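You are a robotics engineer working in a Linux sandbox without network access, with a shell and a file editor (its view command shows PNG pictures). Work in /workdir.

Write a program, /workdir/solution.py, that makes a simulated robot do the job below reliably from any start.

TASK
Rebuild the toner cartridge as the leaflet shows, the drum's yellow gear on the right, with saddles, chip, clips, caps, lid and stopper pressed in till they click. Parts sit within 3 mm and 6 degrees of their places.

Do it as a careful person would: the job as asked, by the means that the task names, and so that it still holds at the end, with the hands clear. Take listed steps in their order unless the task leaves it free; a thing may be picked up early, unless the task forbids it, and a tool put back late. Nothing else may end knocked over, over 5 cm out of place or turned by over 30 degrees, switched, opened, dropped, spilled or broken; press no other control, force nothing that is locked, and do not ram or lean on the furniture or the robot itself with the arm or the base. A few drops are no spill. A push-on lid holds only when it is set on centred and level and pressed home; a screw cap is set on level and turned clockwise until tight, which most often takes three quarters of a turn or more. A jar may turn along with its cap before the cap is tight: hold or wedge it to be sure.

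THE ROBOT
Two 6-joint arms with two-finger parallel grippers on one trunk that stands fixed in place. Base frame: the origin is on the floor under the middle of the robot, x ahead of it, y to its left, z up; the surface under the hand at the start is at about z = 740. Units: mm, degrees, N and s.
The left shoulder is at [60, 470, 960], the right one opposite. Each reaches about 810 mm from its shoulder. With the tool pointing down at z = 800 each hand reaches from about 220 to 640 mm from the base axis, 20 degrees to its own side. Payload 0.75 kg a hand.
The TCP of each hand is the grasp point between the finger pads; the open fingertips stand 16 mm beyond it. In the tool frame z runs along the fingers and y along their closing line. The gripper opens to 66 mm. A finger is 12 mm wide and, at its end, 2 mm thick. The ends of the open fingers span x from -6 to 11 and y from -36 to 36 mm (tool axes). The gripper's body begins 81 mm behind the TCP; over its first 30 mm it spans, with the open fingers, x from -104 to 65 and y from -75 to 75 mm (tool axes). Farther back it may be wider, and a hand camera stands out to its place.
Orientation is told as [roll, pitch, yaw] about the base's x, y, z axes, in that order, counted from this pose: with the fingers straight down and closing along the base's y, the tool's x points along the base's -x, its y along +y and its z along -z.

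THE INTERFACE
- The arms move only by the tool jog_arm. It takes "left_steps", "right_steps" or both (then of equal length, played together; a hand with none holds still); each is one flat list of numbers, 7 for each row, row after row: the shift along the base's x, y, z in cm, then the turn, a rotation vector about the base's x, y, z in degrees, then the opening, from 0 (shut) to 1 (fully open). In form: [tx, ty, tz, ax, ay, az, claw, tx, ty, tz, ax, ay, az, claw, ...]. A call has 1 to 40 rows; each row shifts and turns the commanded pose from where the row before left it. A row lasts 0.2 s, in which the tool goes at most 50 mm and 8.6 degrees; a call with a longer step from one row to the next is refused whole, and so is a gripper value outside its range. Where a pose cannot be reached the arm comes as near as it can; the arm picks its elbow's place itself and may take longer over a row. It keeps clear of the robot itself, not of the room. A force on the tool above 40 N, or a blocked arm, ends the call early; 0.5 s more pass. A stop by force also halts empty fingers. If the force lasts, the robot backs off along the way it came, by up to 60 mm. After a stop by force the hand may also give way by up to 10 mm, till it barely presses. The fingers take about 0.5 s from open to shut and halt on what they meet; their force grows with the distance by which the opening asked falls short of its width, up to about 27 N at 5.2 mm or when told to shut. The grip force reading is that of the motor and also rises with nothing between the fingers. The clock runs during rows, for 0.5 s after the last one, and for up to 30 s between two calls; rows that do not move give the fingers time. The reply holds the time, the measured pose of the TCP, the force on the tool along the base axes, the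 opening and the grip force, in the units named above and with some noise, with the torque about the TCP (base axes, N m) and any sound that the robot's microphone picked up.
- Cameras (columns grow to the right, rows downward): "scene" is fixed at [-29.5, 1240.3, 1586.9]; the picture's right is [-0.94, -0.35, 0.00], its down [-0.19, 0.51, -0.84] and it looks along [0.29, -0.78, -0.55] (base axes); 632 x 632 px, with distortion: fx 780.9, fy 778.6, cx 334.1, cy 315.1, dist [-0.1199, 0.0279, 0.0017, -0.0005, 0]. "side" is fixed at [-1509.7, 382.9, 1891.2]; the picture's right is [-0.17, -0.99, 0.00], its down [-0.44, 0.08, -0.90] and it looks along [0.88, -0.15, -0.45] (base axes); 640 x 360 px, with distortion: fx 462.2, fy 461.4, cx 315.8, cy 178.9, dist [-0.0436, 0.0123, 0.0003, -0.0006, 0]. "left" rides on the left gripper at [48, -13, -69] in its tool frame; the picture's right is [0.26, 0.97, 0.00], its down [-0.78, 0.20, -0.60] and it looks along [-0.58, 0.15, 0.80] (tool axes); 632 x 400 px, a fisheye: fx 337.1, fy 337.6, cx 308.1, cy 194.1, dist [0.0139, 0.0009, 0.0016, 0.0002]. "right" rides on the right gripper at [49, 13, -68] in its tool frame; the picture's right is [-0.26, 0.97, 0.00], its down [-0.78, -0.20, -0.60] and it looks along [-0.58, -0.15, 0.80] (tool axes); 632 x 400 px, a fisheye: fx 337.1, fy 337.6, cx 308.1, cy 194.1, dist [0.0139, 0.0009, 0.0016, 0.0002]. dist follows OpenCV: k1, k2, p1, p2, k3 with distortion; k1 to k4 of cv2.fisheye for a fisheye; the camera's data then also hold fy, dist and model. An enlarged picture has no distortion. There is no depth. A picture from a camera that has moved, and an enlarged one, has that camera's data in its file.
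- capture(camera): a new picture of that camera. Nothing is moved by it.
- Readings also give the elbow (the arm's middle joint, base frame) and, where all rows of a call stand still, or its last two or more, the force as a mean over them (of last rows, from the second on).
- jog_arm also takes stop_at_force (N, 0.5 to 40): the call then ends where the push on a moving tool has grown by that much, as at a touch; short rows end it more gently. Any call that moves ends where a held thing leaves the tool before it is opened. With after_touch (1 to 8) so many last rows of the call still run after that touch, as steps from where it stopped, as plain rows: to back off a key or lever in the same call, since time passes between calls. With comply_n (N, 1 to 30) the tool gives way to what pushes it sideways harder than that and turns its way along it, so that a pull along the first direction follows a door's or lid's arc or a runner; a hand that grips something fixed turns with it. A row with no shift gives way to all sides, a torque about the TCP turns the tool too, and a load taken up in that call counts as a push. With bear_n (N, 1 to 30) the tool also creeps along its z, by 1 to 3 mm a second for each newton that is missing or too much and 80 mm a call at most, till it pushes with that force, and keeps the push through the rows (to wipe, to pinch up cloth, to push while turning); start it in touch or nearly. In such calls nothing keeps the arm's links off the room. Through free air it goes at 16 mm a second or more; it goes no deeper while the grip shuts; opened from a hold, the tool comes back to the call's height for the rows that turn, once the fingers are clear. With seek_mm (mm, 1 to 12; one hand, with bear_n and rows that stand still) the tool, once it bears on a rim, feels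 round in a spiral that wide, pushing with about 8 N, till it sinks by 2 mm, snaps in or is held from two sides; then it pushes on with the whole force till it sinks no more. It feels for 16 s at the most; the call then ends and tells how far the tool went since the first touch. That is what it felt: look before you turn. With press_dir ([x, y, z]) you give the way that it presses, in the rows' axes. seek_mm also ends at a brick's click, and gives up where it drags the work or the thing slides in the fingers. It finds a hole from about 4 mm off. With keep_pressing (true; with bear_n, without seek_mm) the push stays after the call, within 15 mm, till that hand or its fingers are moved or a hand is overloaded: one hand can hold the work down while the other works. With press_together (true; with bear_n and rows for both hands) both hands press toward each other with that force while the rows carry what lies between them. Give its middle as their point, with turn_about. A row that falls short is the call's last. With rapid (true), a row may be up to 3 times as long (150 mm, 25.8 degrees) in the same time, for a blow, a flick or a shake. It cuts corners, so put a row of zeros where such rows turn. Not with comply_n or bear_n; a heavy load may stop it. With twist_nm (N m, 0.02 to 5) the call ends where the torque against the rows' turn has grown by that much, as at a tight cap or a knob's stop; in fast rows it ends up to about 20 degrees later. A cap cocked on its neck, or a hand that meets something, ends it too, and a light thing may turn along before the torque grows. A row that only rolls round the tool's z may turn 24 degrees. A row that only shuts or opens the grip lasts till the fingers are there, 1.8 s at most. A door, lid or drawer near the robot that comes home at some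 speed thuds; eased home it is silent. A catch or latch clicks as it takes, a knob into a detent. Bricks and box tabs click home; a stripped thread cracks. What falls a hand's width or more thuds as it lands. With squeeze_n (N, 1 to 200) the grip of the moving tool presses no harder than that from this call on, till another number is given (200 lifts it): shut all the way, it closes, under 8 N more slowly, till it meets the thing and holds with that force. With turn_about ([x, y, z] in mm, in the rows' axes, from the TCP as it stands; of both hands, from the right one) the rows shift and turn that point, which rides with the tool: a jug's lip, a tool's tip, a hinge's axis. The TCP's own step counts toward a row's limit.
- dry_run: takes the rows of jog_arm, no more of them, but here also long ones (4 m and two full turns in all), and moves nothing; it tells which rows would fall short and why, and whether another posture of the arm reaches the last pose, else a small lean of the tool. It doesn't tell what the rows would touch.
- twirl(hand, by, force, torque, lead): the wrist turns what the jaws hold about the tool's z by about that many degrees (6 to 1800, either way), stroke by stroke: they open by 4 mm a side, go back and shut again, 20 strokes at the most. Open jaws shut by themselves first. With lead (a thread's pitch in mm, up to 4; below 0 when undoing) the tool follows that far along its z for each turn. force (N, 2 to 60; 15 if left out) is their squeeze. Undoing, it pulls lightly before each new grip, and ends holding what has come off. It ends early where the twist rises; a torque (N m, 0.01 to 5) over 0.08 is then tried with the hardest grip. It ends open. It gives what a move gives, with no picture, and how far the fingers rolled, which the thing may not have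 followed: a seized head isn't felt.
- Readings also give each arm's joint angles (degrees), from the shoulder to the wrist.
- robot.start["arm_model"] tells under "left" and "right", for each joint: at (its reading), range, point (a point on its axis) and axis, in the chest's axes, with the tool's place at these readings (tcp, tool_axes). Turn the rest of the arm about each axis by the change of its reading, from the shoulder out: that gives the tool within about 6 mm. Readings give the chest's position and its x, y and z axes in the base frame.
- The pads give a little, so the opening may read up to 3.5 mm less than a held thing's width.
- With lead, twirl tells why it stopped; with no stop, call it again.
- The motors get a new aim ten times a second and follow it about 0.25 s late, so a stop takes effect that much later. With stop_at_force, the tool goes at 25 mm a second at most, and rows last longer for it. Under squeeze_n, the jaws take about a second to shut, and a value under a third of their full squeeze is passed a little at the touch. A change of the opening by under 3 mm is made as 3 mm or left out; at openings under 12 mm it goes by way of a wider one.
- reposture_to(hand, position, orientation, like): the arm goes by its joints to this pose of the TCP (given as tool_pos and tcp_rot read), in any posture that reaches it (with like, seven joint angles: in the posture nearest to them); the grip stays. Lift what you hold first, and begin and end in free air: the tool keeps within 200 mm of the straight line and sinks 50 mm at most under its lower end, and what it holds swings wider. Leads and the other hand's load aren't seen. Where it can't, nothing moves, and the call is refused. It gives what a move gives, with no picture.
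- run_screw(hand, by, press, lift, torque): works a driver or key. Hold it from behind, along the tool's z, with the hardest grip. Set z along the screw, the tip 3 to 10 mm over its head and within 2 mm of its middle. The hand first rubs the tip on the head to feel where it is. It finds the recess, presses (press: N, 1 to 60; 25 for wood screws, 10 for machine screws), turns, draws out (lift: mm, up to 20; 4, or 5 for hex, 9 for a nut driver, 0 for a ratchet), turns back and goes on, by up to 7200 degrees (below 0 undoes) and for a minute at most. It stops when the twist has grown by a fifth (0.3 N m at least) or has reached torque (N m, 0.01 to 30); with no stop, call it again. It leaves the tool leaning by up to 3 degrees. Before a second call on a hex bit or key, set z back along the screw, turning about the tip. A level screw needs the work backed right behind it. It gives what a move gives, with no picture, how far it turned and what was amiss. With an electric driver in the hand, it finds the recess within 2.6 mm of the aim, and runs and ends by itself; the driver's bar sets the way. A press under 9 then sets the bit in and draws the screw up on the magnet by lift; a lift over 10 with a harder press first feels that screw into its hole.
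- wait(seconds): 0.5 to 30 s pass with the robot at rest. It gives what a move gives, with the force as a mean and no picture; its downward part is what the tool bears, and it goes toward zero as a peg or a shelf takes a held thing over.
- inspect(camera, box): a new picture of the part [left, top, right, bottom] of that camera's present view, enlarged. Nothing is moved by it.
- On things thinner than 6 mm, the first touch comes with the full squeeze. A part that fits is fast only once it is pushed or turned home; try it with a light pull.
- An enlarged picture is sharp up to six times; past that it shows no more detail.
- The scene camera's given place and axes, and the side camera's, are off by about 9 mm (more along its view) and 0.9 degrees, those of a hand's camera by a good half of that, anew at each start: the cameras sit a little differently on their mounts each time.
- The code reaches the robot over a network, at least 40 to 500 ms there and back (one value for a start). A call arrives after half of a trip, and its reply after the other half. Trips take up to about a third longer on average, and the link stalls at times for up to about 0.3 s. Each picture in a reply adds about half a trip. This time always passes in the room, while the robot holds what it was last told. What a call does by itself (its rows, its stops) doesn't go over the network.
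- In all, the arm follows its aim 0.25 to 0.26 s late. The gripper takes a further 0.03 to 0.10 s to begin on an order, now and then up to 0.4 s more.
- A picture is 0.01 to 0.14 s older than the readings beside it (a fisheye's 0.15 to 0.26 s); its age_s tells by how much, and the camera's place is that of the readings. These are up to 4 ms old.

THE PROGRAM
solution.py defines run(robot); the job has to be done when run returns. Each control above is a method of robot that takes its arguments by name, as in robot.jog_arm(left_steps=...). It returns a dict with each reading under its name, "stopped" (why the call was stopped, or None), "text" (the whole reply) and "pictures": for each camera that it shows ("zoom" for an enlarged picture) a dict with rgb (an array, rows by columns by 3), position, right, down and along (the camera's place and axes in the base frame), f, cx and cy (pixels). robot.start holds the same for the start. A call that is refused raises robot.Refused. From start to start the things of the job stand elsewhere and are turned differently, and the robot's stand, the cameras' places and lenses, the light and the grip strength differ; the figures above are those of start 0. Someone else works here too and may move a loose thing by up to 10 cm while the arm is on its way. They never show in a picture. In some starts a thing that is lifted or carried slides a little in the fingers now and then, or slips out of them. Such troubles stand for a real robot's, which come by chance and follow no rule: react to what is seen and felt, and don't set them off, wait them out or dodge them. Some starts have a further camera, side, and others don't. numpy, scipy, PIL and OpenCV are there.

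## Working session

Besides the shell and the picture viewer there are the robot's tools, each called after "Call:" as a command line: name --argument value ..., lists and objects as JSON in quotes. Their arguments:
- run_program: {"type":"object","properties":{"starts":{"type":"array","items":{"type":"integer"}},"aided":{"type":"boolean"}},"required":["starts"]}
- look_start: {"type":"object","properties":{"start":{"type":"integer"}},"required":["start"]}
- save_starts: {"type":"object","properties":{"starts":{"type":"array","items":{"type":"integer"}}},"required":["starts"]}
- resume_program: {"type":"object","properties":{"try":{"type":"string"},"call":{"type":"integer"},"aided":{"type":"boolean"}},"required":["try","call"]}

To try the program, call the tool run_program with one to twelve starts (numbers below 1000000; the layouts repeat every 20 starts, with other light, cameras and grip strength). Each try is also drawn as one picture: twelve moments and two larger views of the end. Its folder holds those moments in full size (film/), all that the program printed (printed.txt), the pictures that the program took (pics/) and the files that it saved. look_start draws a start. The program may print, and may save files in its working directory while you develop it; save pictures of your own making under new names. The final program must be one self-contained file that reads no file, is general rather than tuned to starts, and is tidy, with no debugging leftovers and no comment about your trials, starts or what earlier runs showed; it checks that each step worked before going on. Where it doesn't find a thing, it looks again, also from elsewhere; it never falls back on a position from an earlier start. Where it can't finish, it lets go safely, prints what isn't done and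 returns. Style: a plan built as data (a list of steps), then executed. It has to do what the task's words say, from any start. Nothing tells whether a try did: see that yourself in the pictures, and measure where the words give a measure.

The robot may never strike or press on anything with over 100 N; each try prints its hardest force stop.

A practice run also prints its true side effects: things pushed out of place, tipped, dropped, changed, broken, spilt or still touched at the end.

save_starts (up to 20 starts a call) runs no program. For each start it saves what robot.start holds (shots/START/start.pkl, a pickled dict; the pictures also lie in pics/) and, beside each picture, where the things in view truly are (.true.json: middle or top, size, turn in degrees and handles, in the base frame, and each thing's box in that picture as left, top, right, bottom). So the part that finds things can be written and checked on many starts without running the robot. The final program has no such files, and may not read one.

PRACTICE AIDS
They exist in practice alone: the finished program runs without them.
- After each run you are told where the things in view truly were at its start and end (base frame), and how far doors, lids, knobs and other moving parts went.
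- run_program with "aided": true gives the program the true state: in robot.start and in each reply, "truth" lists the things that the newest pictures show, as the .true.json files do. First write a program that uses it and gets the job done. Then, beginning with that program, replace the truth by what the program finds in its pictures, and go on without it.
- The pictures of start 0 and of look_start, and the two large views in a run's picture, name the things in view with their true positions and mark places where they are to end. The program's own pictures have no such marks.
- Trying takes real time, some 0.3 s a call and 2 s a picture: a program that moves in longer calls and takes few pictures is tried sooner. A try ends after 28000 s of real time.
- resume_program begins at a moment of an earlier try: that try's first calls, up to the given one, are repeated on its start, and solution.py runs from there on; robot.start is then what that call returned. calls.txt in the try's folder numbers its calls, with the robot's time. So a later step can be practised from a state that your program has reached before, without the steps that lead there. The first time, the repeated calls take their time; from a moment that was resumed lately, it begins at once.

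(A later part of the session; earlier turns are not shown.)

```bash
cd /workdir; cat dev/src/80_hands.py
```

```text
# ---------------------------------------------------------------- taking, leaving and fitting

TIP = np.array([[3, 0, 14.0]])
STANDING = (4, 4, 0.7, 0.2, 0.2, 1)
COMPASS = about(Z, 30)[:, :3, 0]
# Where beside its seat, as the pictures have it, a part is tried in turn.
TRIES = [(0, 0), (0, 0), (1, 0), (-1, 0), (0, 1), (0, -1)]


class Hands(Planner):
    """The rig, able to move things."""
    under_way = None

    def room(self, part, tool, width):
        """How wide the fingers may open round a part there."""
        around = self.obstacles([] if part is self.shell else [part])
        plays = (play for play, margin in ((12, 3), (9, 2.5), (7, 2), (5, 1))
                 if not touches(fingers(shift(Z * margin) @ tool, width + play), around, margin))
        return min(FULL_GAP, width + next(plays, 3.5))

    def has_room(self, arm, tool):
        """Whether the hand, as it holds a part, can be there at a pinch."""
        bodies = [b._replace(margin=b.margin / 2 - 0.5) for b in arm.bodies(arm.solve(tool), arm.gap + 1)]
        return arm.strain(tool) < np.inf and not touches(bodies, self.obstacles([arm.held]))

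    def move(self, arm, goal, pace=8.0):
        arm.follow(arm.line(arm.tool, goal, pace))

    def close_in(self, arm, goal, way):
        """Go on along the way to the goal; returns how far short of it the fingertips stay."""
        def short():
            return (apply(goal, TIP) - apply(arm.tool, TIP))[0] @ way

        arm.advance(way * short())
        for _ in range(2):
            if 1 < short() < 6:
                arm.advance(way * min(short(), 3))
        LOG('    close in', short(), (apply(arm.tool, TIP) - apply(goal, TIP))[0])
        return short()

    def doubt_around(self, part, within):
        """What lies so near a part will have to be looked at anew."""
        self.things()
        for other in self.parts:
            if other.pose is not None and touches([other.body], [part.body], within):
                other.sure = False

    def give_way(self, arm, part):
        """Something unforeseen has stopped the hand at a part: any neighbour may have been moved there."""
        arm.relax()
        self.doubt_around(part, 100)
        raise Trouble('the hand met something at the %s' % part.name)

    def take(self, part, transfer):
        """Close the hand on a part, after a last look at it from just above."""
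        arm, grasp, planned = transfer.arm, transfer.grasp, part.pose
        self.park(arm.twin)
        arm.opening, part.sure = self.room(part, planned @ grasp, transfer.width), False
        self.travel(arm, planned @ grasp @ shift(-Z * BACK))
        self.last_look(part, arm)
        goal = part.pose @ grasp
        LOG('  take', part.name, arm.hand, arm.opening, step_between(planned @ grasp, goal))
        arm.approach(goal @ shift(-Z * 20), goal[:3, 2], TIP, 0.9)
        if self.close_in(arm, goal, goal[:3, 2]) > 3:
            self.give_way(arm, part)
        self.close_on(arm, part, transfer.width)
        LOG('    gripped', arm.gap, transfer.width, step_between(goal, arm.tool))
        arm.held, arm.grasp = part, grasp @ shift((inv(goal) @ arm.tool)[:3, 3] * (1, 0, 1))

    def close_on(self, arm, part, width):
        arm.grip(0)
        if not max(width - 3.5, 0.5) < arm.gap < width + 2:
            self.release(arm, part, max(arm.gap, width))
            raise Trouble('the fingers missed the %s' % part.name)

    def release(self, arm, part, width):
        self.things()
        arm.held = None
        arm.grip(self.room(part, arm.tool, width))
        self.move(arm, arm.tool @ shift(-Z * 15), 4)
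        self.move(arm, arm.tool @ shift(Z * (15 - BACK)))

    def in_hand(self, arm, shots):
        """A model of the held part as the shots have it between the fingers, where it may have slid or turned."""
        def slid(pose, xs, zs, tilts):
            return [tool @ moved_about(inv(tool) @ pose, TIP[0], np.array([x, 0, z, 0, tilt, 0]))
                    for x, z, tilt in product(xs, zs, tilts)]

        part, tool = arm.held, arm.tool
        model = Model(part.solid, tool @ inv(arm.grasp), (2.5, 0.7, 1.5, 1.5, 4, 1.5), tool[:3, :3])
        if part.kind.long:
            pose, found = best_fit(model, slid(model.pose, [0], [0], (-2.5, 2.5)), shots, 3)
            if found < 0.7:
                pose, _ = best_fit(model, [pose, *slid(model.pose, [0], (-3, 0, 3), np.arange(-10, 11, 2.5))], shots, 3)
            pose, found = best_fit(model, [pose @ shift(X * x) for x in (-8, -4, 0, 4, 8)], shots, 3)
        else:
            pose, found = best_fit(model, [], shots, 3)
            if found < 0.7:
                pose, found = best_fit(model, [pose, *slid(model.pose, (-4, 0, 4), (-5, 0, 3), range(-60, 61, 15))], shots, 3)
        pinched = touches(fingers(tool, arm.gap), [Body(part.solid, pose)], 3)
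        LOG('    in hand', part.name, found, step_between(inv(tool) @ model.pose @ shift(part.solid.middle), inv(tool) @ pose @ shift(part.solid.middle)), arm.gap, pinched)
        DUMP('hand', [(part.name, shot, model.pose, pose) for shot in shots])
        return model._replace(pose=pose) if found > 0.35 and pinched else model

    def check_grasp(self, arm):
        self.things()
        part = arm.held
        shots = [self.shoot(arm, bounds(part.solid, part.pose, 8))] + (self.close_ups(arm, part) if part.kind.long else [])
        arm.grasp = inv(self.in_hand(arm, shots).pose) @ arm.tool

    def put_down(self, part, transfer):
        """Leave the held part on the table: as planned, or as it hangs if it is too far askew in the fingers."""
        arm, planned = transfer.arm, transfer.end @ transfer.grasp
        self.travel(arm, shift(Z * LIFT) @ planned)
        self.check_grasp(arm)
        goal = transfer.end @ arm.grasp
        part.sure = self.has_room(arm, goal)
        if not part.sure:
            hanging = part.solid.bottom(transfer.end) - part.solid.bottom(planned @ inv(arm.grasp))
            goal = shift(Z * max(hanging, 1)) @ planned
        arm.approach(shift(Z * 9) @ goal, -Z, TIP, 3)
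        if self.close_in(arm, shift(-Z) @ goal, -Z) > 6.5 and transfer.end is not transfer.start:
            self.give_way(arm, part)
        self.release(arm, part, transfer.width)
        part.pose = shift(*(part.middle - apply(transfer.end, part.solid.middle))[:2], 0) @ transfer.end

    def shell_near(self, shot):
        """The shell's pose in a shot that shows some of it, from about where it should be."""
        shell = Model(self.shell.solid, self.shell.pose, STANDING)
        turned = [spun(shell.pose, self.shell.middle, angle) for angle in (-1.5, 0, 1.5)]
        pose, found = best_fit(shell, slide(shell.solid, turned, shot, 10)[:2], [shot], 2.5)
        if found < 0.68:
            beside = shell.pose @ about(Z, 60) @ shift(X * 3) @ inv(about(Z, 60))
            pose, _ = best_fit(shell._replace(pose=pose), beside, [shot], 2.5)
        return pose

    def watch(self, part, eyes, model_of):
        """Look at a part at the shell from these arms, and fit the shell and a model of the part to their shots.
        A second camera is tied to the first by the shell or, where the first shows too little of that, by the part.
        Sets the shell's pose as the first camera has it; returns the part's pose and the share of its edges found."""
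        def tied(shell):
            for shot in sum(groups[1:], []):
                shot.camera = shell @ inv(seen[1]) @ eyes[1].tool @ eyes[1].mount
            model = model_of(sum(groups, []) if part.kind.long else [group[-1] for group in groups])
            return fit_all([Model(self.shell.solid, shell, STANDING), model], sum(groups, []), 2, loose=True)

        self.things()
        around = bounds(part.solid, part.pose, 14 if part.kind.long else 36)
        groups = [[self.shoot(eye, around), *self.close_ups(eye, part)] for eye in eyes]
        seen = [self.shell_near(group[0]) for group in groups]
        LOG('    shell', *[step_between(self.shell.pose, pose) for pose in seen])
        DUMP('shell', [('shell', group[0], self.shell.pose, pose) for group, pose in zip(groups, seen)])
        (pose, found), result = tied(seen[0])
        if len(eyes) > 1 and result[1] < 0.55:
            guesses = slide(part.solid, [part.pose], groups[1][0], 8, unit(part.middle - groups[1][0].eye))
            shown, _ = best_fit(Model(part.solid, part.pose, (5, 5, 5, 1, 1, 1)), guesses, groups[1], 3)
            other = tied(shift(apply(part.pose - shown, part.solid.middle)) @ seen[0])
            LOG('    retied', found, result[1], other[0][1], other[1][1], step_between(pose, other[0][0]))
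            if min(other[0][1], other[1][1]) > 0.58:
                (pose, found), result = other
        LOG('    joint', found, result[1], step_between(self.shell.pose, pose))
        if found < 0.4:
            raise Trouble('the shell is not where it was')
        self.shell.pose = pose
        return result

    def watch_held(self, arm, eyes):
        pose, found = self.watch(arm.held, eyes, partial(self.in_hand, arm))
        if found < 0.35:
            raise Trouble('the %s cannot be made out in the hand' % arm.held.name)
        arm.grasp = inv(pose) @ arm.tool

    def observer(self, arm, part):
        """Bring the other arm's camera to watch the part from another side, both ends of a long one.
        Returns a list of that arm, empty if it finds no such view."""
        self.things()
        across = np.eye(3) - part.kind.long * np.outer(part.pose[:3, 0], part.pose[:3, 0])
        own = unit((part.middle - (arm.tool @ arm.mount)[:3, 3]) @ across)

        def alike(other, poses):
            return 2 * (unit((part.middle - (poses @ other.mount)[:, :3, 3]) @ across) @ own) ** 2

        if part.kind.long:
            ends = np.concatenate([grid_over(end, 18, 18) for end in apply(part.pose, part.ends)])
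            other = self.face([arm.twin], ends, (260, 320), (15, 30, 45), [part, self.shell], alike, 1)
        else:
            skin = apply(part.pose, thinned(part.solid.skin, 24))
            other = self.face([arm.twin], skin, (170, 230, 290), (15, 30, 45, 58), [part], alike, 0.8)
        LOG('    observer', other is not None, other and self.share_seen(other, other.tool, 66, ends, [part, self.shell]) if part.kind.long else '', alike(other, other.tool[None]) if other else '')
        return [other] if other else []

    def insert(self, part, transfer):
        """Bring the held part to its seat, press it home if it is one that clicks, and let go."""
        arm, entry, drop = transfer.arm, part.entry, part.drop
        seat = shift(-Z * drop) @ inv(self.place) @ transfer.end
        sunk = (1.5, 1.5, min(entry - 2.5, 0.6 * entry)) if part.push else (np.inf, np.inf, (entry + drop) / 2)
        self.shell.sure = False

        def above(height, aside=(0, 0)):
            return self.shell.pose @ shift(*aside, height) @ seat @ arm.grasp

        def miss():
            return apply(inv(self.shell.pose) @ arm.tool @ inv(arm.grasp), part.ends) - apply(seat, part.ends)

        def check_room():
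            if not self.has_room(arm, above(1 if part.push else drop + 4)):
                raise Trouble('the %s sits askew in the fingers' % part.name)

        self.travel(arm, above(LIFT + drop))
        try:
            self.watch_held(arm, [arm])
        except Trouble:
            self.watch_held(arm, [arm] + self.observer(arm, part))
        check_room()
        self.move(arm, above(entry + 11), 6)
        eyes = [arm] + self.observer(arm, part)
        for aside in TRIES:
            self.watch_held(arm, eyes)
            check_room()
            arm.approach(above(entry + 3.5, aside), -Z, apply(inv(arm.grasp), part.ends), 0.8 if part.kind.long else 0.6)
            lead = arm.aim - arm.angles
            arm.advance(-Z * (miss()[:, 2].mean() - (entry - 3 if part.push else drop - 0.5)))
            LOG('  down', aside, miss().ravel())
            if part.push:
                self.press(arm, part, lead, lambda: miss()[:, 2].max() > 0.75 * entry)
                LOG('  pressed', self.latched(part), miss().ravel())
            elif miss()[:, 2].mean() > drop + 1:
                arm.advance(-Z * min(miss()[:, 2].mean() - drop, 4))
            arm.relax()
            if part.push and self.latched(part):
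                self.shell.pose = self.shell.pose @ shift(*miss().mean(0)[:2], 0)
                break
            self.watch_held(arm, eyes)
            LOG('  rests', miss().ravel())
            if (np.abs(miss()) < sunk).all():
                break
            self.move(arm, shift(Z * (entry + 11 - miss()[:, 2].min())) @ arm.tool, 4)
        else:
            raise Trouble('the %s does not go into its place' % part.name)
        self.release(arm, part, transfer.width)
        if not part.push and not self.seated(part, eyes) and not self.seated(part, self.onlookers(part)):
            raise Trouble('the %s has not sunk into its seat' % part.name)
        self.mark(part, True)

    def onlookers(self, part):
        """Bring both cameras to where they see a part in the shell from above; a list of the arms that got there."""
        self.withdraw()
        arm = self.find_shell()
        return [arm] + self.observer(arm, part)

    def seated(self, part, eyes):
        """Whether a part that was only laid in has sunk into its seat at both ends."""
        seat, middle = part.seat, apply(part.seat, part.solid.middle)

        def lying(shots):
            model = Model(part.solid, self.shell.pose @ seat, (2, 2, 2, 3, 3, 3))
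            raised = [self.shell.pose @ moved_about(seat, middle, np.r_[0, 0, (a + b) / 2, 0, np.degrees((a - b) / 250), 0])
                      for a, b in product((0, part.entry / 2, part.entry), repeat=2) if a or b]
            return model._replace(pose=best_fit(model, raised, shots, 3)[0])

        part.pose = self.shell.pose @ seat
        part.pose, found = self.watch(part, eyes, lying)
        LOG('  seated', found, (apply(inv(self.shell.pose) @ part.pose, part.ends) - apply(seat, part.ends)).ravel())
        part.sure = found > 0.5
        return part.sure and self.in_seat(part)

    def in_seat(self, part):
        """Whether a part, as it was just seen, lies the right way round in its seat."""
        pose = inv(self.shell.pose) @ part.pose
        misses = (apply(pose @ same, part.ends) - apply(part.seat, part.ends) for same in part.kind.same)
        return part.kind.alike(pose, part.seat) and any((np.c_[miss, -miss[:, :2]] < 3).all() for miss in misses)

    def search_shell(self, part):
        """Look with both cameras for a part that lies in or on the shell, at any height and tilt; whether it is there.
        One that only has to be laid in may have fallen right into its seat."""
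        def look_at(points):
            shots = [self.shoot(eye, points, [part]) for eye in eyes]
            for shot in shots:
                shot.camera = shell.pose @ inv(self.shell_near(shot)) @ shot.camera
            return shots

        def rated(pose, shots, reach):
            for within in (reach, 2.5):
                pose, found = fit(solid, pose, shots, (6, 6, 8, 10, 10, 10), within)
            body, others = [Body(solid, pose)], self.things([part])
            rests_there = touches(body, [shell.body], 3) and not touches(body, others, -3) and not touches(others, body, -3)
            return rests_there * np.mean([likeness(part, shot, pose, found) for shot in shots]), pose

        kind, solid, shell, eyes = part.kind, part.solid, self.shell, self.onlookers(self.shell)
        wide = look_at(bounds(shell.solid, shell.pose, 25))
        near = (clearance(table_cells(TABLE + 2), [Body(FOOTPRINT, shell.pose)]) < 30).reshape(CELLS)
        guesses = [pose for rest, height in product(kind.rests[:2 - kind.long], (4, 16, 28, 40))
                   for _, pose in sightings(solid, shift(Z * height) @ rest, wide, 2, (), near)]
        score, pose = max((rated(guess, wide, 8) for guess in [shell.pose @ part.seat, *guesses]), key=itemgetter(0))
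        LOG('  in shell', part.name, len(eyes), score, apply(pose, solid.middle))
        DUMP('recognise', [(part.name, shot, None, pose) for shot in wide])
        if score > 0.6:
            close = look_at(bounds(solid, pose, 36))
            spread = (6, 4, 6, 10, 4, 2) if kind.long else (1, 1, 1, 100, 100, 100)
            guesses = [pose @ moved_about(np.eye(4), solid.middle, step) for step in self.random.normal(0, spread, (700, 6))]
            for shot, most in zip(close, (80, 16)):
                guesses = [pose, *slide(solid, guesses, shot, 5)[:most]]
            score, pose = max((rated(guess, close, 4) for guess in guesses), key=itemgetter(0))
            LOG('  in shell', score, apply(pose, solid.middle), pose[2, :3])
            DUMP('recognise', [(part.name, shot, None, pose) for shot in close])
        if score > 0.8:
            part.pose, part.sure = pose, True
            self.mark(part, not part.push and self.in_seat(part))
        return part.sure

    def locate(self, part):
        """Find a part again: where it was, round about there, all over the table, and in the shell."""
        def search_table(stretch):
            return self.search(part, self.scan(*stretch, 2))

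        looks, reach = [partial(search_table, WORKTOP), partial(self.search_shell, part)], 110 + part.solid.radius
        if part.pose is not None:
            round_about = np.clip(part.middle[:2] + [[-reach], [reach]], *WORKTOP)
            at_shell = touches([part.body], [Body(FOOTPRINT, self.shell.pose)])
            looks = looks[1:] * at_shell + [partial(self.examine, part), partial(search_table, round_about)] + looks
        if not any(look() for look in looks):
            raise Trouble('the %s is nowhere to be seen' % part.name)
        self.outline_background()

    def catch_up(self):
        """Find whatever may not be where it was last seen."""
        if not self.shell.sure:
            self.find_shell()
        for part in self.parts:
            if not part.sure and not part.fitted:
                self.locate(part)

    def mark(self, part, fitted):
        """A part that is fitted counts as a piece of the shell."""
        part.fitted = fitted
        self.shell.solid = Solid(SHAPES['shell'] + [p._replace(a=apply(other.seat, p.a), b=apply(other.seat, p.b))
                                                    for other in self.parts if other.fitted for p in other.solid.pieces], 1.5)

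    def press(self, arm, part, lead, blocked=lambda: False):
        """Push a part straight down, ever harder till it clicks, unless it is blocked above its guide."""
        contact = arm.tool
        for force in range(4, part.push + 1, 4):
            felt = np.linalg.norm(arm.reply[arm.hand + '_contact_force'])
            if self.latched(part) or felt > 31 or force > 8 and blocked():
                break
            self.things()
            level = shift(Z * (arm.tool - contact)[2, 3]) @ contact
            arm.command([arm.solve(level) + lead + arm.yielding(part.middle, -Z * force)] * 3)
            LOG('    press', force, (apply(arm.tool, TIP) - apply(contact, TIP))[0], np.array(arm.reply[arm.hand + '_contact_force']), arm.gap)

    def push_home(self, part, yaws):
        """Press on a part that stands in its place with the shut fingertips, turned whichever of these ways is easiest."""
        def tool(hold, height):
            return self.shell.pose @ part.seat @ part.button @ shift(Z * height) @ hold @ shift(-3, 0, -16)

        holds = [(arm, lean, yaw @ turn(np.r_[lean, 0]) @ DOWN) for arm in self.arms for yaw in yaws
                 for lean in np.array([(0, 0), (10, 0), (-10, 0), (0, 10), (0, -10), (20, 0), (-20, 0)])]
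        for arm, _, hold in sorted(holds, key=lambda h: h[0].strain(tool(h[2], 0)) + np.abs(h[1]).sum() / 20):
            if (arm.strain(tool(hold, 0)) < np.inf and not cramped(arm, tool(hold, -25), 0)
                    and not touches(arm.bodies(arm.solve(tool(hold, 7)), 0), self.obstacles(), 1)):
                self.park(arm.twin)
                arm.opening, part.pose = 0, self.shell.pose @ part.seat
                self.travel(arm, tool(hold, LIFT))
                self.shell.pose = self.shell_near(self.shoot(arm, bounds(part.solid, part.pose, 36)))
                arm.approach(tool(hold, 10), -Z, TIP, 0.8)
                lead = arm.aim - arm.angles
                arm.advance(-Z * 9)
                self.press(arm, part, lead)
                LOG('  pushed home', part.name, self.latched(), (inv(tool(hold, 0)) @ arm.tool)[:3, 3])
                self.move(arm, tool(hold, LIFT), 6)
                return

    def secure(self, part):
        """Press this part and then its neighbours till all have clicked."""
        clicking = [other for other in self.parts if other.fitted and other.push]
        nearest = sorted(clicking, key=lambda other: np.linalg.norm(other.seat - part.seat))[:3]
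        for other, yaws in product(nearest, (TWICE, turn(Z * 90) @ TWICE)):
            self.push_home(other, yaws)
            if self.latched():
                return
        self.mark(nearest[0], False)
        raise Trouble('the %s does not click home' % nearest[0].name)

    def convey(self, part, transfer):
        """Lift a thing and leave it in its seat or on the table."""
        self.under_way = part, transfer
        self.take(part, transfer)
        self.move(transfer.arm, shift(Z * LIFT) @ transfer.arm.tool, 6)
        self.check_grasp(transfer.arm)
        (self.insert if transfer.final else self.put_down)(part, transfer)
        self.under_way = None

    def drag(self, part, transfer):
        """Slide a thing over the table."""
        self.under_way = part, transfer
        self.take(part, transfer)
        self.move(transfer.arm, transfer.end @ transfer.grasp, 6)
        self.release(transfer.arm, part, transfer.width)
        self.under_way = None

    def rake(self, part, ways):
        """Push a part over the table with the shut fingertips, the first of these ways that is free; whether that was done."""
        around, others = self.obstacles([part]), self.things([part]) + self.background
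        for way, length, lean, yaw, arm in product(ways, (70, 40), (20, 30, 40, 0, 55), TWICE, self.arms):
            behind = part.middle - way * (20 + ((part.middle - apply(part.pose, part.solid.corners)) @ way).max())
            hold = turn(np.cross(Z, way) * lean) @ turn(Z * heading(way)) @ yaw @ DOWN @ shift(-3, 0, -16)
            start = shift(*behind[:2], TABLE + 2 + lean / 12) @ hold
            stroke = np.array([shift(way * far + Z * high) @ start
                               for far, high in ((0, LIFT), (0, 0), (length + 12, 0), (length, LIFT))])
            if (all(self.free(part, shift(way * far) @ part.pose, others, margin) for far, margin in ((length, 10), (20, 0)))
                    and arm.strain(stroke).max() < np.inf and self.clear(arm, list(arm.solve(stroke)), 1, around, 0)
                    and not touches(fingers(start, 0), [part.body], 2)):
                LOG('rake', part.name, way, length, lean, arm.hand)
                self.park(arm.twin)
                self.doubt_around(part, 15)
                arm.opening = 0
                self.travel(arm, stroke[3])
                self.move(arm, stroke[0])
                arm.approach(shift(Z * 12) @ start, -Z, TIP, 3)
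                self.close_in(arm, start, -Z)
                arm.follow(arm.line(start, stroke[2], 4), trust=0)
                LOG('  raked', step_between(stroke[2], arm.tool))
                self.move(arm, stroke[3])
                part.pose = shift(way * length) @ part.pose
                return True
        return False

    def budge(self, part, direct=False):
        """Carry a part on its way, or else push it into the open; whether either could be done."""
        if transfer := self.next_transfer(part, direct):
            self.convey(part, transfer)
            return True
        return self.rake(part, COMPASS[np.argsort(-clearance(part.middle + 55 * COMPASS, self.things([part])))])

    def slide_away(self, part):
        """Slide the shell away from a part; whether it had a free way."""
        shell, others = self.shell, self.things([self.shell])
        places = [shift(way * length) @ shell.pose for way in COMPASS for length in (45, 25)]
        places.sort(key=lambda place: -clearance(part.middle[None], [Body(FOOTPRINT, place)])[0])
        return any(not touches(others, self.track(place)[1:], 1) and self.free(shell, place, self.background, 15)
                   and self.bring_shell(place, shell.kind, self.drag) for place in places[:10])

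    def forward(self, part, direct):
        """Bring a part one move nearer to its seat. A long flat one that is hard to get at is first drawn toward the robot.
        From one that is hemmed in, its neighbours are moved away, the nearest first."""
        long_and_flat = part.kind.long and not part.kind.rolls
        if long_and_flat and Stand(self.arms, part.kind, part.pose, self.obstacles([part])).easiest() > 4:
            if self.rake(part, [-np.sign(part.pose[0, 1]) * part.pose[:3, 1]]):
                return
        if self.budge(part, direct):
            return
        near = [other for other in [self.shell, *self.parts]
                if other is not part and not other.fitted and touches([part.body], [other.body], 30)]
        for other in sorted(near, key=lambda other: clearance(part.middle[None], [other.body])[0]):
            if self.slide_away(part) if other is self.shell else self.budge(other):
                self.catch_up()
                if self.budge(part):
                    return
        part.pose, part.sure = None, False
        raise Trouble('no grasp takes the %s from where it lies to its place' % part.name)

    def bring_shell(self, place, kind, means):
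        """Take the shell to a place by these means; whether a hand could."""
        shell, around = self.shell, self.obstacles([self.shell])
        start, end = (Stand(self.arms, kind, pose, around + [Body(shell.solid, pose)]) for pose in (shell.pose, place))
        start.shun(shell.failed)
        _, chain = cheapest_chain(start, [], end, True)
        LOG('bring shell', _, shell.pose[:3, 3], place[:3, 3])
        if chain:
            means(shell, self.transfer_of(kind, chain)._replace(final=False))
            self.find_shell()
        return bool(chain)

    def position_shell(self):
        """Have the shell at its workplace, after clearing its way."""
        self.place = self.workplace()
        if self.place is not self.shell.pose:
            for part in self.parts * 2:
                if not part.fitted and touches([part.body], self.track(self.place), 10):
                    self.forward(part, direct=False)
                    self.catch_up()
            stopover = self.stopover(self.place)
            self.bring_shell(stopover, self.shell.kind, self.drag)
            if stopover is not self.place:
                self.bring_shell(self.place, HANGING_SHELL, self.convey)
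            self.place = self.shell.pose

    def install(self, part):
        """Bring a part into its seat, by way of the table if it has to be taken anew, and see that all stays there."""
        for _ in range(8):
            self.catch_up()
            missing = [other for other in self.parts[:self.parts.index(part) + 1] if not other.fitted]
            if not self.latched():
                self.secure(part)
            elif missing:
                self.position_shell()
                self.forward(missing[0], direct=True)
            else:
                return
        raise Trouble('the %s does not come to lie as it should' % part.name)

    def recover(self):
        """After trouble: put back what is still held, and draw the hands up from the table."""
        part, transfer = self.under_way or (None, None)
        if part and part.push and self.latched(part):
            self.mark(part, True)
        for arm in self.arms:
            arm.grip(arm.opening)
            standing = arm.held is self.shell and (arm.tool @ inv(arm.grasp))[2, 3] < TABLE + 5
            if arm.held and (arm.gap < 0.5 or part.fitted or standing):
                self.release(arm, part, transfer.width)
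                part.pose = part.pose if part.fitted else self.settled(part.kind, part.pose)
            if apply(arm.tool, TIP)[0, 2] < TABLE + 110:
                self.move(arm, shift(Z * LIFT) @ arm.tool if arm.held else arm.tool @ shift(-Z * BACK), 6)
        if part:
            if transfer.arm.held:
                self.put_down(part, transfer._replace(end=transfer.start))
                part.sure = False
            part.failed.append(transfer)
        self.under_way, self.shell.sure = None, False

    def withdraw(self):
        for arm in self.arms:
            self.park(arm)
```

```bash
cd /workdir; cat dev/src/70_senses.py dev/src/90_plan.py
```

```text
# ---------------------------------------------------------------- calibrating and finding

# The shell's pose in the frame of an arm's camera, at these joint readings.
Sight = namedtuple('Sight', 'arm reading local')
WORKTOP = np.array([(180, -580), (740, 580)])


def flat(pose):
    """The pose set level on the table."""
    return shift(*pose[:2, 3], TABLE) @ turn(Z * heading(pose[:, 0]))


def spun(pose, pivot, angle):
    return moved_about(pose, pivot, np.r_[0, 0, 0, 0, 0, angle])


def likeness(part, shot, pose, found):
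    """How like that part a fitted thing looks, by the share of its edges that was found and by its colours."""
    unlike = shot.colour_match(part.solid, pose, part.kind.unlike) if part.kind.unlike else 0
    return found + 0.4 * shot.colour_match(part.solid, pose) - unlike


def matches(part, guesses, shot, reach, most, *known):
    """Scores and poses of a thing that lies on something, fitted from the best guesses and from any known poses."""
    solid, long = part.solid, part.kind.long
    fits = [fit(solid, pose, [shot], (5, 5, 1.5, 0.3, 0.3, 3 if long else 8), 4 if long else 2)
            for pose in [*known, *slide(solid, guesses, shot, reach)[:most]]]
    LOG('      matches', np.array([(found, shot.colour_match(solid, pose)) for pose, found in fits]).ravel())
    return [(likeness(part, shot, pose, found), pose) for pose, found in fits]


def leaning(part, pose, shot):
    """The score and the pose of a thing that lies about so, but with one side up on a neighbour."""
    solid, long, middle = part.solid, part.kind.long, apply(pose, part.solid.middle)
    axes = np.array([pose[:3, 0], -pose[:3, 0]]) if long else about(Z, 60)[:, :3, 0]
    guesses = [moved_about(pose, middle, np.r_[0, 0, 0, axis * angle]) for axis in axes for angle in (0, 16, 32)]
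    guesses = [shift(Z * (solid.bottom(pose) - solid.bottom(guess))) @ guess for guess in guesses]
    fits = [fit(solid, guess, [shot], (5, 5, 4, 10, 10, 8), 4 if long else 2) for guess in slide(solid, guesses, shot, 8)[:4]]
    return max(((likeness(part, shot, *result), result[0]) for result in fits), key=lambda result: result[0], default=(0, pose))


class Senses(Rig):
    """The rig, able to learn its own errors and to find the things."""

    def measure_mount(self, arm):
        """Find where the camera truly sits on the hand, from the look of the fingers."""
        edges = FingerEdges(arm.gap)
        for _ in range(4):
            tool = arm.tool
            shot = self.shoot(arm, apply(tool, edges.rows[::8, :3]))
            shot.screens = []
            ray = unit(apply(tool, edges.middle) - shot.eye)
            guesses = slide(edges, [shift(ray * d) @ tool for d in range(-15, 16, 3)], shot, 16, ray)
            seen, found = max((fit(edges, pose, [shot], (9, 9, 9, 0.4, 0.4, 0.4), 2.5) for pose in guesses[:3]),
                              key=lambda result: result[1])
            LOG('mount', arm.hand, found, (inv(seen) @ shot.camera)[:3, 3] - arm.mount[:3, 3])
            if found > 0.75:
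                arm.mount = arm.seen_mount = inv(seen) @ shot.camera
                return
            self.travel(arm, shift(60, 70 * arm.side, 0) @ tool)
        raise Trouble('the %s camera does not show the fingers' % arm.hand)

    def scan(self, low, high, times):
        """Wide pictures that show each spot of this stretch of the table so many times, as far as they can."""
        def spots(pitch):
            return np.array([(low[0] + (high[0] - low[0]) * u, low[1] + (high[1] - low[1]) * v, TABLE)
                             for u in spaced(high[0] - low[0], pitch) for v in spaced(high[1] - low[1], pitch)])

        cells, options, shots = spots(30), [], []
        for arm, spot in product(self.arms, spots(130)):
            poses, strain = self.viewpoints(arm, spot, (330,), (0, 20))
            for pose in self.random.permutation(poses[strain < 1])[:14]:
                view = View(arm.lens, pose @ arm.mount, fingers(pose, FULL_GAP, 4))
                options.append((arm, pose, view.sees(cells) & (unit(view.eye - cells)[:, 2] > 0.68)))
        wanted, chosen = np.full(len(cells), times), []
        while options and len(chosen) < 14:
            arm, pose, seen = options.pop(np.argmax([(wanted[seen] ** 2).sum() for _, _, seen in options]))
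            if (wanted[seen] ** 2).sum() < max(2, len(cells) / 60):
                break
            if not touches(arm.bodies(arm.solve(pose), FULL_GAP), self.obstacles(), 20):
                wanted = np.maximum(wanted - seen, 0)
                chosen.append((arm, pose))
        for arm in self.arms:
            for pose in sorted((pose for a, pose in chosen if a is arm), key=lambda pose: arm.solve(pose)[5]):
                self.look_from(arm, pose)
                shots.append(self.shoot(arm, but=[self.shell, self.rack, *self.parts]))
            self.park(arm)
        return shots

    def shell_in(self, shot, guesses, doubt):
        """The shell's pose as one shot has it when the camera's own is doubt mm off, and how well it fits."""
        solid = self.shell.solid
        ray = unit(apply(guesses[0], solid.middle) - shot.eye)
        spread = (-1, -0.5, 0, 0.5, 1) if doubt > 6 else (0,)
        guesses = [moved_about(pose, apply(pose, solid.middle), np.r_[ray * far / 2, ray * roll / 7] * doubt)
                   for pose in guesses for far in spread for roll in spread]
        fits = [fit(solid, pose, [shot], (20, 20, 20, 5, 5, 5), 5) for pose in slide(solid, guesses, shot, doubt + 5, ray)[:4]]
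        pose, _ = max(fits, key=lambda result: result[1], default=(guesses[0], 0))
        return fit(solid, pose, [shot], (20, 20, 20, 5, 5, 5), 2.5)

    def shell_anywhere(self, arm):
        """Find the shell wherever it stands in the view of an arm's camera."""
        shell = self.shell
        _, pose = sightings(shell.solid, shell.kind.rests[0], [self.shoot(arm, but=[shell])], 1)[0]
        shot = self.shoot(arm, bounds(shell.solid, pose, 25))
        flipped = spun(pose, apply(pose, shell.solid.middle), 180)
        return max((self.shell_in(shot, [guess], 35) for guess in (pose, flipped)), key=lambda result: result[1])

    def calibrate(self):
        """Find the joints' offsets and the shell, from pictures of the shell in many postures."""
        shell, (left, right), sights = self.shell, self.arms, []
        for arm in self.arms:
            self.park(arm)
        for arm in self.arms:
            self.measure_mount(arm)
        shell.pose = None
        shell.pose = sightings(shell.solid, shell.kind.rests[0], self.scan((330, -300), (680, 300), 1), 1)[0][1]
        for arm, wanted in ((left, 7), (right, 7), (left, 8)):
            failed = []
            while (good := sum(sight.arm is arm for sight in sights)) < wanted:
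                def sameness(arm, poses):
                    postures = failed + [sight.reading for sight in sights if sight.arm is arm]
                    gaps = [np.linalg.norm((arm.solve(poses) - q) / (25, 30, 40, 45, 40, 90), axis=1) for q in postures]
                    return sum(4 * np.exp(-gap ** 2 / 3) for gap in gaps)

                leans = (0, 20, 35, 48) if good else (0, 20, 30)
                self.face([arm], apply(shell.pose, grid_over(Z * 25, 110, 45)), (240, 300), leans, [shell], sameness, 0.75)
                shot = self.shoot(arm, bounds(shell.solid, shell.pose, 10 if good > 2 else 30))
                pose, found = self.shell_in(shot, [shell.pose], (45, 30, 20, 10)[min(good, 3)]) if sights else (None, 0)
                if found < 0.5:
                    pose, found = self.shell_anywhere(arm)
                LOG('calib', arm.hand, found, arm.angles, step_between(shell.pose, pose))
                if found < 0.5:
                    failed.append(arm.reading)
                    if len(failed) > 4:
                        raise Trouble('the %s camera cannot make out the shell' % arm.hand)
                    continue
                sights.append(Sight(arm, arm.reading, inv(shot.camera) @ pose))
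                if self.solve_offsets(sights, pose) > 6:
                    raise Trouble('the shell has been moved')
            self.park(arm)

    def solve_offsets(self, sights, latest):
        """Set the joint offsets, the cameras' slight turns and the shell's pose that explain the sights best.
        Returns the worst misfit in mm."""
        def unpack(x):
            errors = {arm: (e[:6], moved_about(arm.seen_mount, FingerEdges.middle, np.r_[0, 0, 0, e[6:]]))
                      for arm, e in zip(self.arms, x[3:].reshape(2, 9))}
            return shift(x[0], x[1], TABLE) @ turn(Z * x[2]), errors

        def misfits(pose, errors):
            return np.array([step_between(pose, arm.forward(reading + errors[arm][0]) @ errors[arm][1] @ local)
                             for arm, reading, local in sights])

        def residuals(x):
            seen = misfits(*unpack(x)) / (0.7, 0.7, 0.7, 0.25, 0.25, 0.2)
            soften = (1 + (seen ** 2).sum(1, keepdims=True) / 12) ** -0.35
            return np.r_[(seen * soften).ravel(), x[3:] / np.tile((0.6, 0.8, 0.8, 2, 2, 3, 0.2, 0.2, 0.2), 2)]

        start = np.r_[latest[:2, 3], heading(latest[:, 0]), np.ravel([np.r_[arm.offset, 0, 0, 0] for arm in self.arms])]
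        self.shell.pose, errors = unpack(least_squares(residuals, start).x)
        for arm in self.arms:
            arm.aim = arm.aim + errors[arm][0] - arm.offset
            arm.offset, arm.mount = errors[arm]
        LOG('  solved', [a.offset for a in self.arms], np.linalg.norm(misfits(self.shell.pose, errors)[:, :3], axis=1).max(), np.sqrt((misfits(self.shell.pose, errors) ** 2).mean(0)))
        return np.linalg.norm(misfits(self.shell.pose, errors)[:, :3], axis=1).max()

    def survey(self):
        """Find the table's edge, the rack, the parts, and whatever else stands at the back."""
        shots = self.scan(*WORKTOP, 2)
        DUMP('survey', shots)
        self.edge = table_edge(shots) + 6
        self.background = [UNKNOWN._replace(pose=shift(self.shell.middle[0] - 480, 0, 0))]
        _, self.rack.pose = sightings(self.rack.solid, self.rack.kind.rests[0], shots, 1)[0]
        self.rack.pose, _ = fit(self.rack.solid, self.rack.pose, shots, (8, 8, 0.1, 0.05, 0.05, 4), 10)
        LOG('edge', self.edge, 'rack', self.rack.middle, _)
        for part in self.parts[::-1]:
            if part.kind.striking:
                self.search(part, shots)
        self.covered = sum(chart(shots, TABLE, ['table', 'shade']).values()) < 0.4
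        self.outline_background()
        for part in sorted(self.parts, key=lambda part: (not part.kind.long, part.solid.pieces[0].paint == 'pale')):
            if not part.kind.striking:
                self.search(part, shots)

    def outline_background(self):
        """What covers the back of the table and is no thing of the job is kept clear of, as a wall."""
        cells = table_cells(TABLE + 2)
        for solid, pose, _ in self.things():
            local = apply(inv(pose), cells)
            self.covered &= ((local < solid.low - 28) | (local > solid.high + 28)).any(1).reshape(CELLS)
        crowded = self.covered.reshape(CELLS[0] // 8, 8, -1, 4).mean((1, 3)) > 0.45
        corners = CORNER + CELL * np.argwhere(crowded[:-1] & crowded[1:]) * (8, 4)
        corners = [(x, y) for x, y in corners if x > 520 and abs(y) < 480]
        fronts = {y: max(min(x for x, beside in corners if 0 <= k * (beside - y) < 65) for k in (-1, 1)) for _, y in corners}
        pieces = [prism(1, y - 3, y + 13, [(x - 14, TABLE), (900, TABLE), (900, 990), (x + 40, 990)]) for y, x in fronts.items()]
        self.background = [Body(Solid(pieces, 200), np.eye(4))] if pieces else []
        LOG('background', {int(y): int(x) for y, x in sorted(fronts.items())[::3]})

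    def search(self, part, shots):
        """Look closely at the likeliest places in these shots till the part is found there."""
        kind, part.pose = part.kind, None
        cells = table_cells(TABLE + 2).reshape(*CELLS, 3)
        allowed = (cells[..., 0] > self.edge) & (cells[..., 0] < 760) & (np.abs(cells[..., 1]) < 580)
        if self.background and not kind.striking:
            allowed &= [clearance(row, self.background) > 20 for row in cells]
        known, least, candidates, tried = self.things([self.rack]), 0.45 if kind.long else 0.08, [], []
        for rest in kind.rests[:2]:
            for score, pose in sightings(kind.solid, rest, shots, 4, known, allowed):
                merit, pose = self.laid(kind, pose, shots) if kind.long else (0, pose)
                candidates.append((score + merit, pose))
        for score, pose in sorted(candidates, key=lambda candidate: -candidate[0]):
            middle = apply(pose, kind.solid.middle)
            if score > least and len(tried) < 6 and all(np.linalg.norm(middle - other) > 12 for other in tried):
                tried.append(middle)
                part.pose = pose
                LOG('candidate', kind.name, score, middle)
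                if self.examine(part):
                    return True
                part.pose = None
        return False

    def examine(self, part):
        """Look closely at where the part should lie, and from other sides while it is in doubt how; whether it is there."""
        long, sides = part.kind.long, []

        def side(arm, poses):
            return unit((poses @ arm.mount)[..., :2, 3] - part.middle[:2])

        def sameness(arm, poses):
            return sum(3 * (side(arm, poses) @ other) ** 2 for other in sides)

        for _ in range(2):
            arm = self.face(self.arms, bounds(part.solid, part.pose, 2 if long else 12), (260, 320) if long else (170, 210),
                            (0, 15, 30) if long else (20, 32), [part], sameness, 0.85 if long else 0.99)
            lead = arm and self.recognise(part, self.shoot(arm, bounds(part.solid, part.pose, 20), [part]))
            if lead is None:
                break
            sides.append(side(arm, arm.tool))
            if lead > 0.06:
                break
        part.sure = bool(sides)
        return part.sure

    def recognise(self, part, shot):
        """Fit the part to a shot in the way of lying that fits best. Returns its lead over any other, or None.
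        A way that looks the same all round has but one guess, so it is tried again where the best fit has the part."""
        def fitted(likely, guesses, most, *known):
            return [(score + likely, score, shift(Z * apply(guesses[0] - pose, solid.middle)[2]) @ pose)
                    for score, pose in matches(part, guesses, shot, 14, most, *known)]

        def best():
            return max(results, key=lambda result: result[0], default=(0, 0, part.pose))

        kind, solid = part.kind, part.solid
        if kind.long:
            ways = [(0, [spun(part.pose, part.middle, half + angle) for angle in (0, -3, 3)]) for half in (0, 180)]
        else:
            spot = shift(*part.middle[:2], solid.bottom(part.pose) - TABLE)
            ways = [(0.1 * (k < 2), spot @ kind.turnings(rest, 140 / solid.radius)) for k, rest in enumerate(kind.rests)]
        results = [result for way in ways for result in fitted(*way, 1 if kind.long else 4)]
        for likely, guesses in ways:
            if len(guesses) == 1:
                results += fitted(likely, guesses, 0, shift(*apply(best()[2] - guesses[0], solid.middle)[:2], 0) @ guesses[0])
        rank, score, pose = best()
        lead = rank - max((other for other, _, rival in results if not kind.alike(pose, rival)), default=0)
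        if 0.3 < score < 0.75 and (tilted := leaning(part, pose, shot))[0] > 0.9:
            LOG('  leaning', score, tilted[0], step_between(pose, tilted[1]))
            score, pose = tilted
        LOG('  recognise', kind.name, score, lead, apply(pose, solid.middle), pose[2, :3], round(heading(pose[:, 0])))
        DUMP('recognise', (kind.name, shot, part.pose, pose))
        if score > (0.62 if kind.long else 0.72):
            part.pose = pose
            return lead

    def last_look(self, part, arm):
        """Fit the part, lying as it did, to a shot from the hand that is about to take it."""
        shot = self.shoot(arm, bounds(part.solid, part.pose, 14))
        step = 2 if part.kind.long else 7
        guesses = [spun(part.pose, part.middle, angle) for angle in (0, -step, step)]
        score, pose = max(matches(part, guesses, shot, 9, 3, part.pose),
                          key=lambda result: result[0] - 0.015 * distance(part.solid, result[1], part.pose))
        LOG('  last look', part.name, score, step_between(part.pose, pose))
        DUMP('recognise', (part.name, shot, part.pose, pose))
        if score < 0.6:
            raise Trouble('the %s is not where it was' % part.name)
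        part.pose = pose

    def share_on_rack(self, pose):
        """How much of a roller's length is over the rack."""
        local = apply(inv(self.rack.pose) @ pose, np.outer(np.linspace(-110, 110, 11), X))
        return (np.abs(local[:, :2]) < (87, 106)).all(1).mean()

    def settled(self, kind, pose):
        """How a thing is likeliest to lie when it has come down from this pose."""
        rest = kind.rests[int(kind.rolls and self.share_on_rack(pose) > 0)]
        return shift(*apply(pose, kind.solid.middle)[:2], 0) @ turn(Z * heading(pose[:, 0])) @ rest

    def laid(self, kind, pose, shots):
        """Fit a long part to wide shots; returns how likely it is to lie so, and its pose.
        A roller is likeliest to lie on the rack, else on the table, or it leans from the one to the other."""
        pose, found = fit(kind.solid, pose, shots, (8, 8, 0.1, 0.05, 0.05, 3), 8)
        share = kind.rolls and self.share_on_rack(pose)
        if 0 < share < 0.5:
            pose, found = fit(kind.solid, pose, shots, (8, 8, 6, 3, 3, 3), 8)
            return found, pose
        supported = abs(self.settled(kind, pose)[2, 3] - pose[2, 3]) < RACK / 2
        return found + supported * (0.2 if share else 0.1), pose

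    def find_shell(self):
        """Take a close look at the shell where it should stand or, failing that, where wide pictures suggest.
        Returns the arm that looked."""
        shell = self.shell
        for attempt in range(3):
            if attempt:
                shell.pose = sightings(shell.solid, shell.kind.rests[0], self.scan((250, -330), (680, 330), 1), 1)[0][1]
            shell.pose = flat(shell.pose)
            leans = (0, 15, 30) if attempt else (0, 15)
            arm = self.face(self.arms, apply(shell.pose, grid_over(Z * 25, 120, 55)), (260, 320), leans, [shell])
            if arm:
                pose, found = (self.shell_anywhere(arm) if attempt else
                               self.shell_in(self.shoot(arm, bounds(shell.solid, shell.pose, 20)), [shell.pose], 10))
                LOG('find shell', found, step_between(shell.pose, pose))
                if found > 0.5:
                    shell.pose, shell.sure = flat(pose), True
                    return arm
        raise Trouble('the shell is nowhere to be seen')
# ---------------------------------------------------------------- the job

Step = namedtuple('Step', 'name action tries')


def leaflet():
    """The parts in the leaflet's order, each with its seat in the shell."""
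    return [
        Part('chip', (-69.85, -69.05, 4), entry=9, push=24),
        Part('white saddle', (-108, -27.95, 4), entry=5, push=28),
        Part('blue saddle', (108, -27.95, 4), entry=5, push=28),
        Part('charge roller', (0, -27.95, 16.5), entry=8.5),
        Part('developer roller', (0, 4.15, 27), entry=20),
        Part('drum', (0, -16.9, 32), entry=20, drop=5),
        Part('auger', (0, 39.2, 16), entry=19, drop=11),
        Part('lid', (0, 38.7, 27), entry=5, push=36),
        Part('wiper', (0, -48.5, 29.8), entry=11.2),
        Part('stopper', (85, 38.7, 30), entry=6, push=32),
        Part('cap', (-127.5, -8.35, 40.2), entry=7, push=24, button=(0, 8, 12)),
        Part('cap', (127.5, -8.35, 40.2), entry=7, push=24, button=(0, 8, 12)),
        Part('clip', (-112, -48.5, 31.8), entry=9, push=28),
        Part('clip', (112, -48.5, 31.8), entry=9, push=28),
        Part('cover', (0, -8.35, 45.8), entry=7.6),
    ]


def plan_for(hands):
    return [Step('calibrate the arms on the shell', hands.calibrate, 3),
            Step('look the table over', hands.survey, 3),
            *[Step('fit the ' + part.name, partial(hands.install, part), 12) for part in hands.parts],
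            Step('draw the hands back', hands.withdraw, 3)]


def succeeds(step, hands):
    """Try a step till it works, recovering after each trouble."""
    for attempt in range(step.tries):
        try:
            if attempt:
                hands.recover()
            step.action()
            return True
        except (Trouble, hands.robot.Refused, np.linalg.LinAlgError) as trouble:
            print('%s: %s' % (step.name, trouble))
    return False


def execute(plan, hands):
    for k, step in enumerate(plan):
        if not succeeds(step, hands):
            succeeds(Step('let go', hands.recover, 3), hands)
            succeeds(plan[-1], hands)
            print('Not done: %s.' % ', '.join(rest.name for rest in plan[k:]))
            return
    print('The cartridge is rebuilt.')


def run(robot):
    hands = Hands(robot, leaflet())
    execute(plan_for(hands), hands)
```

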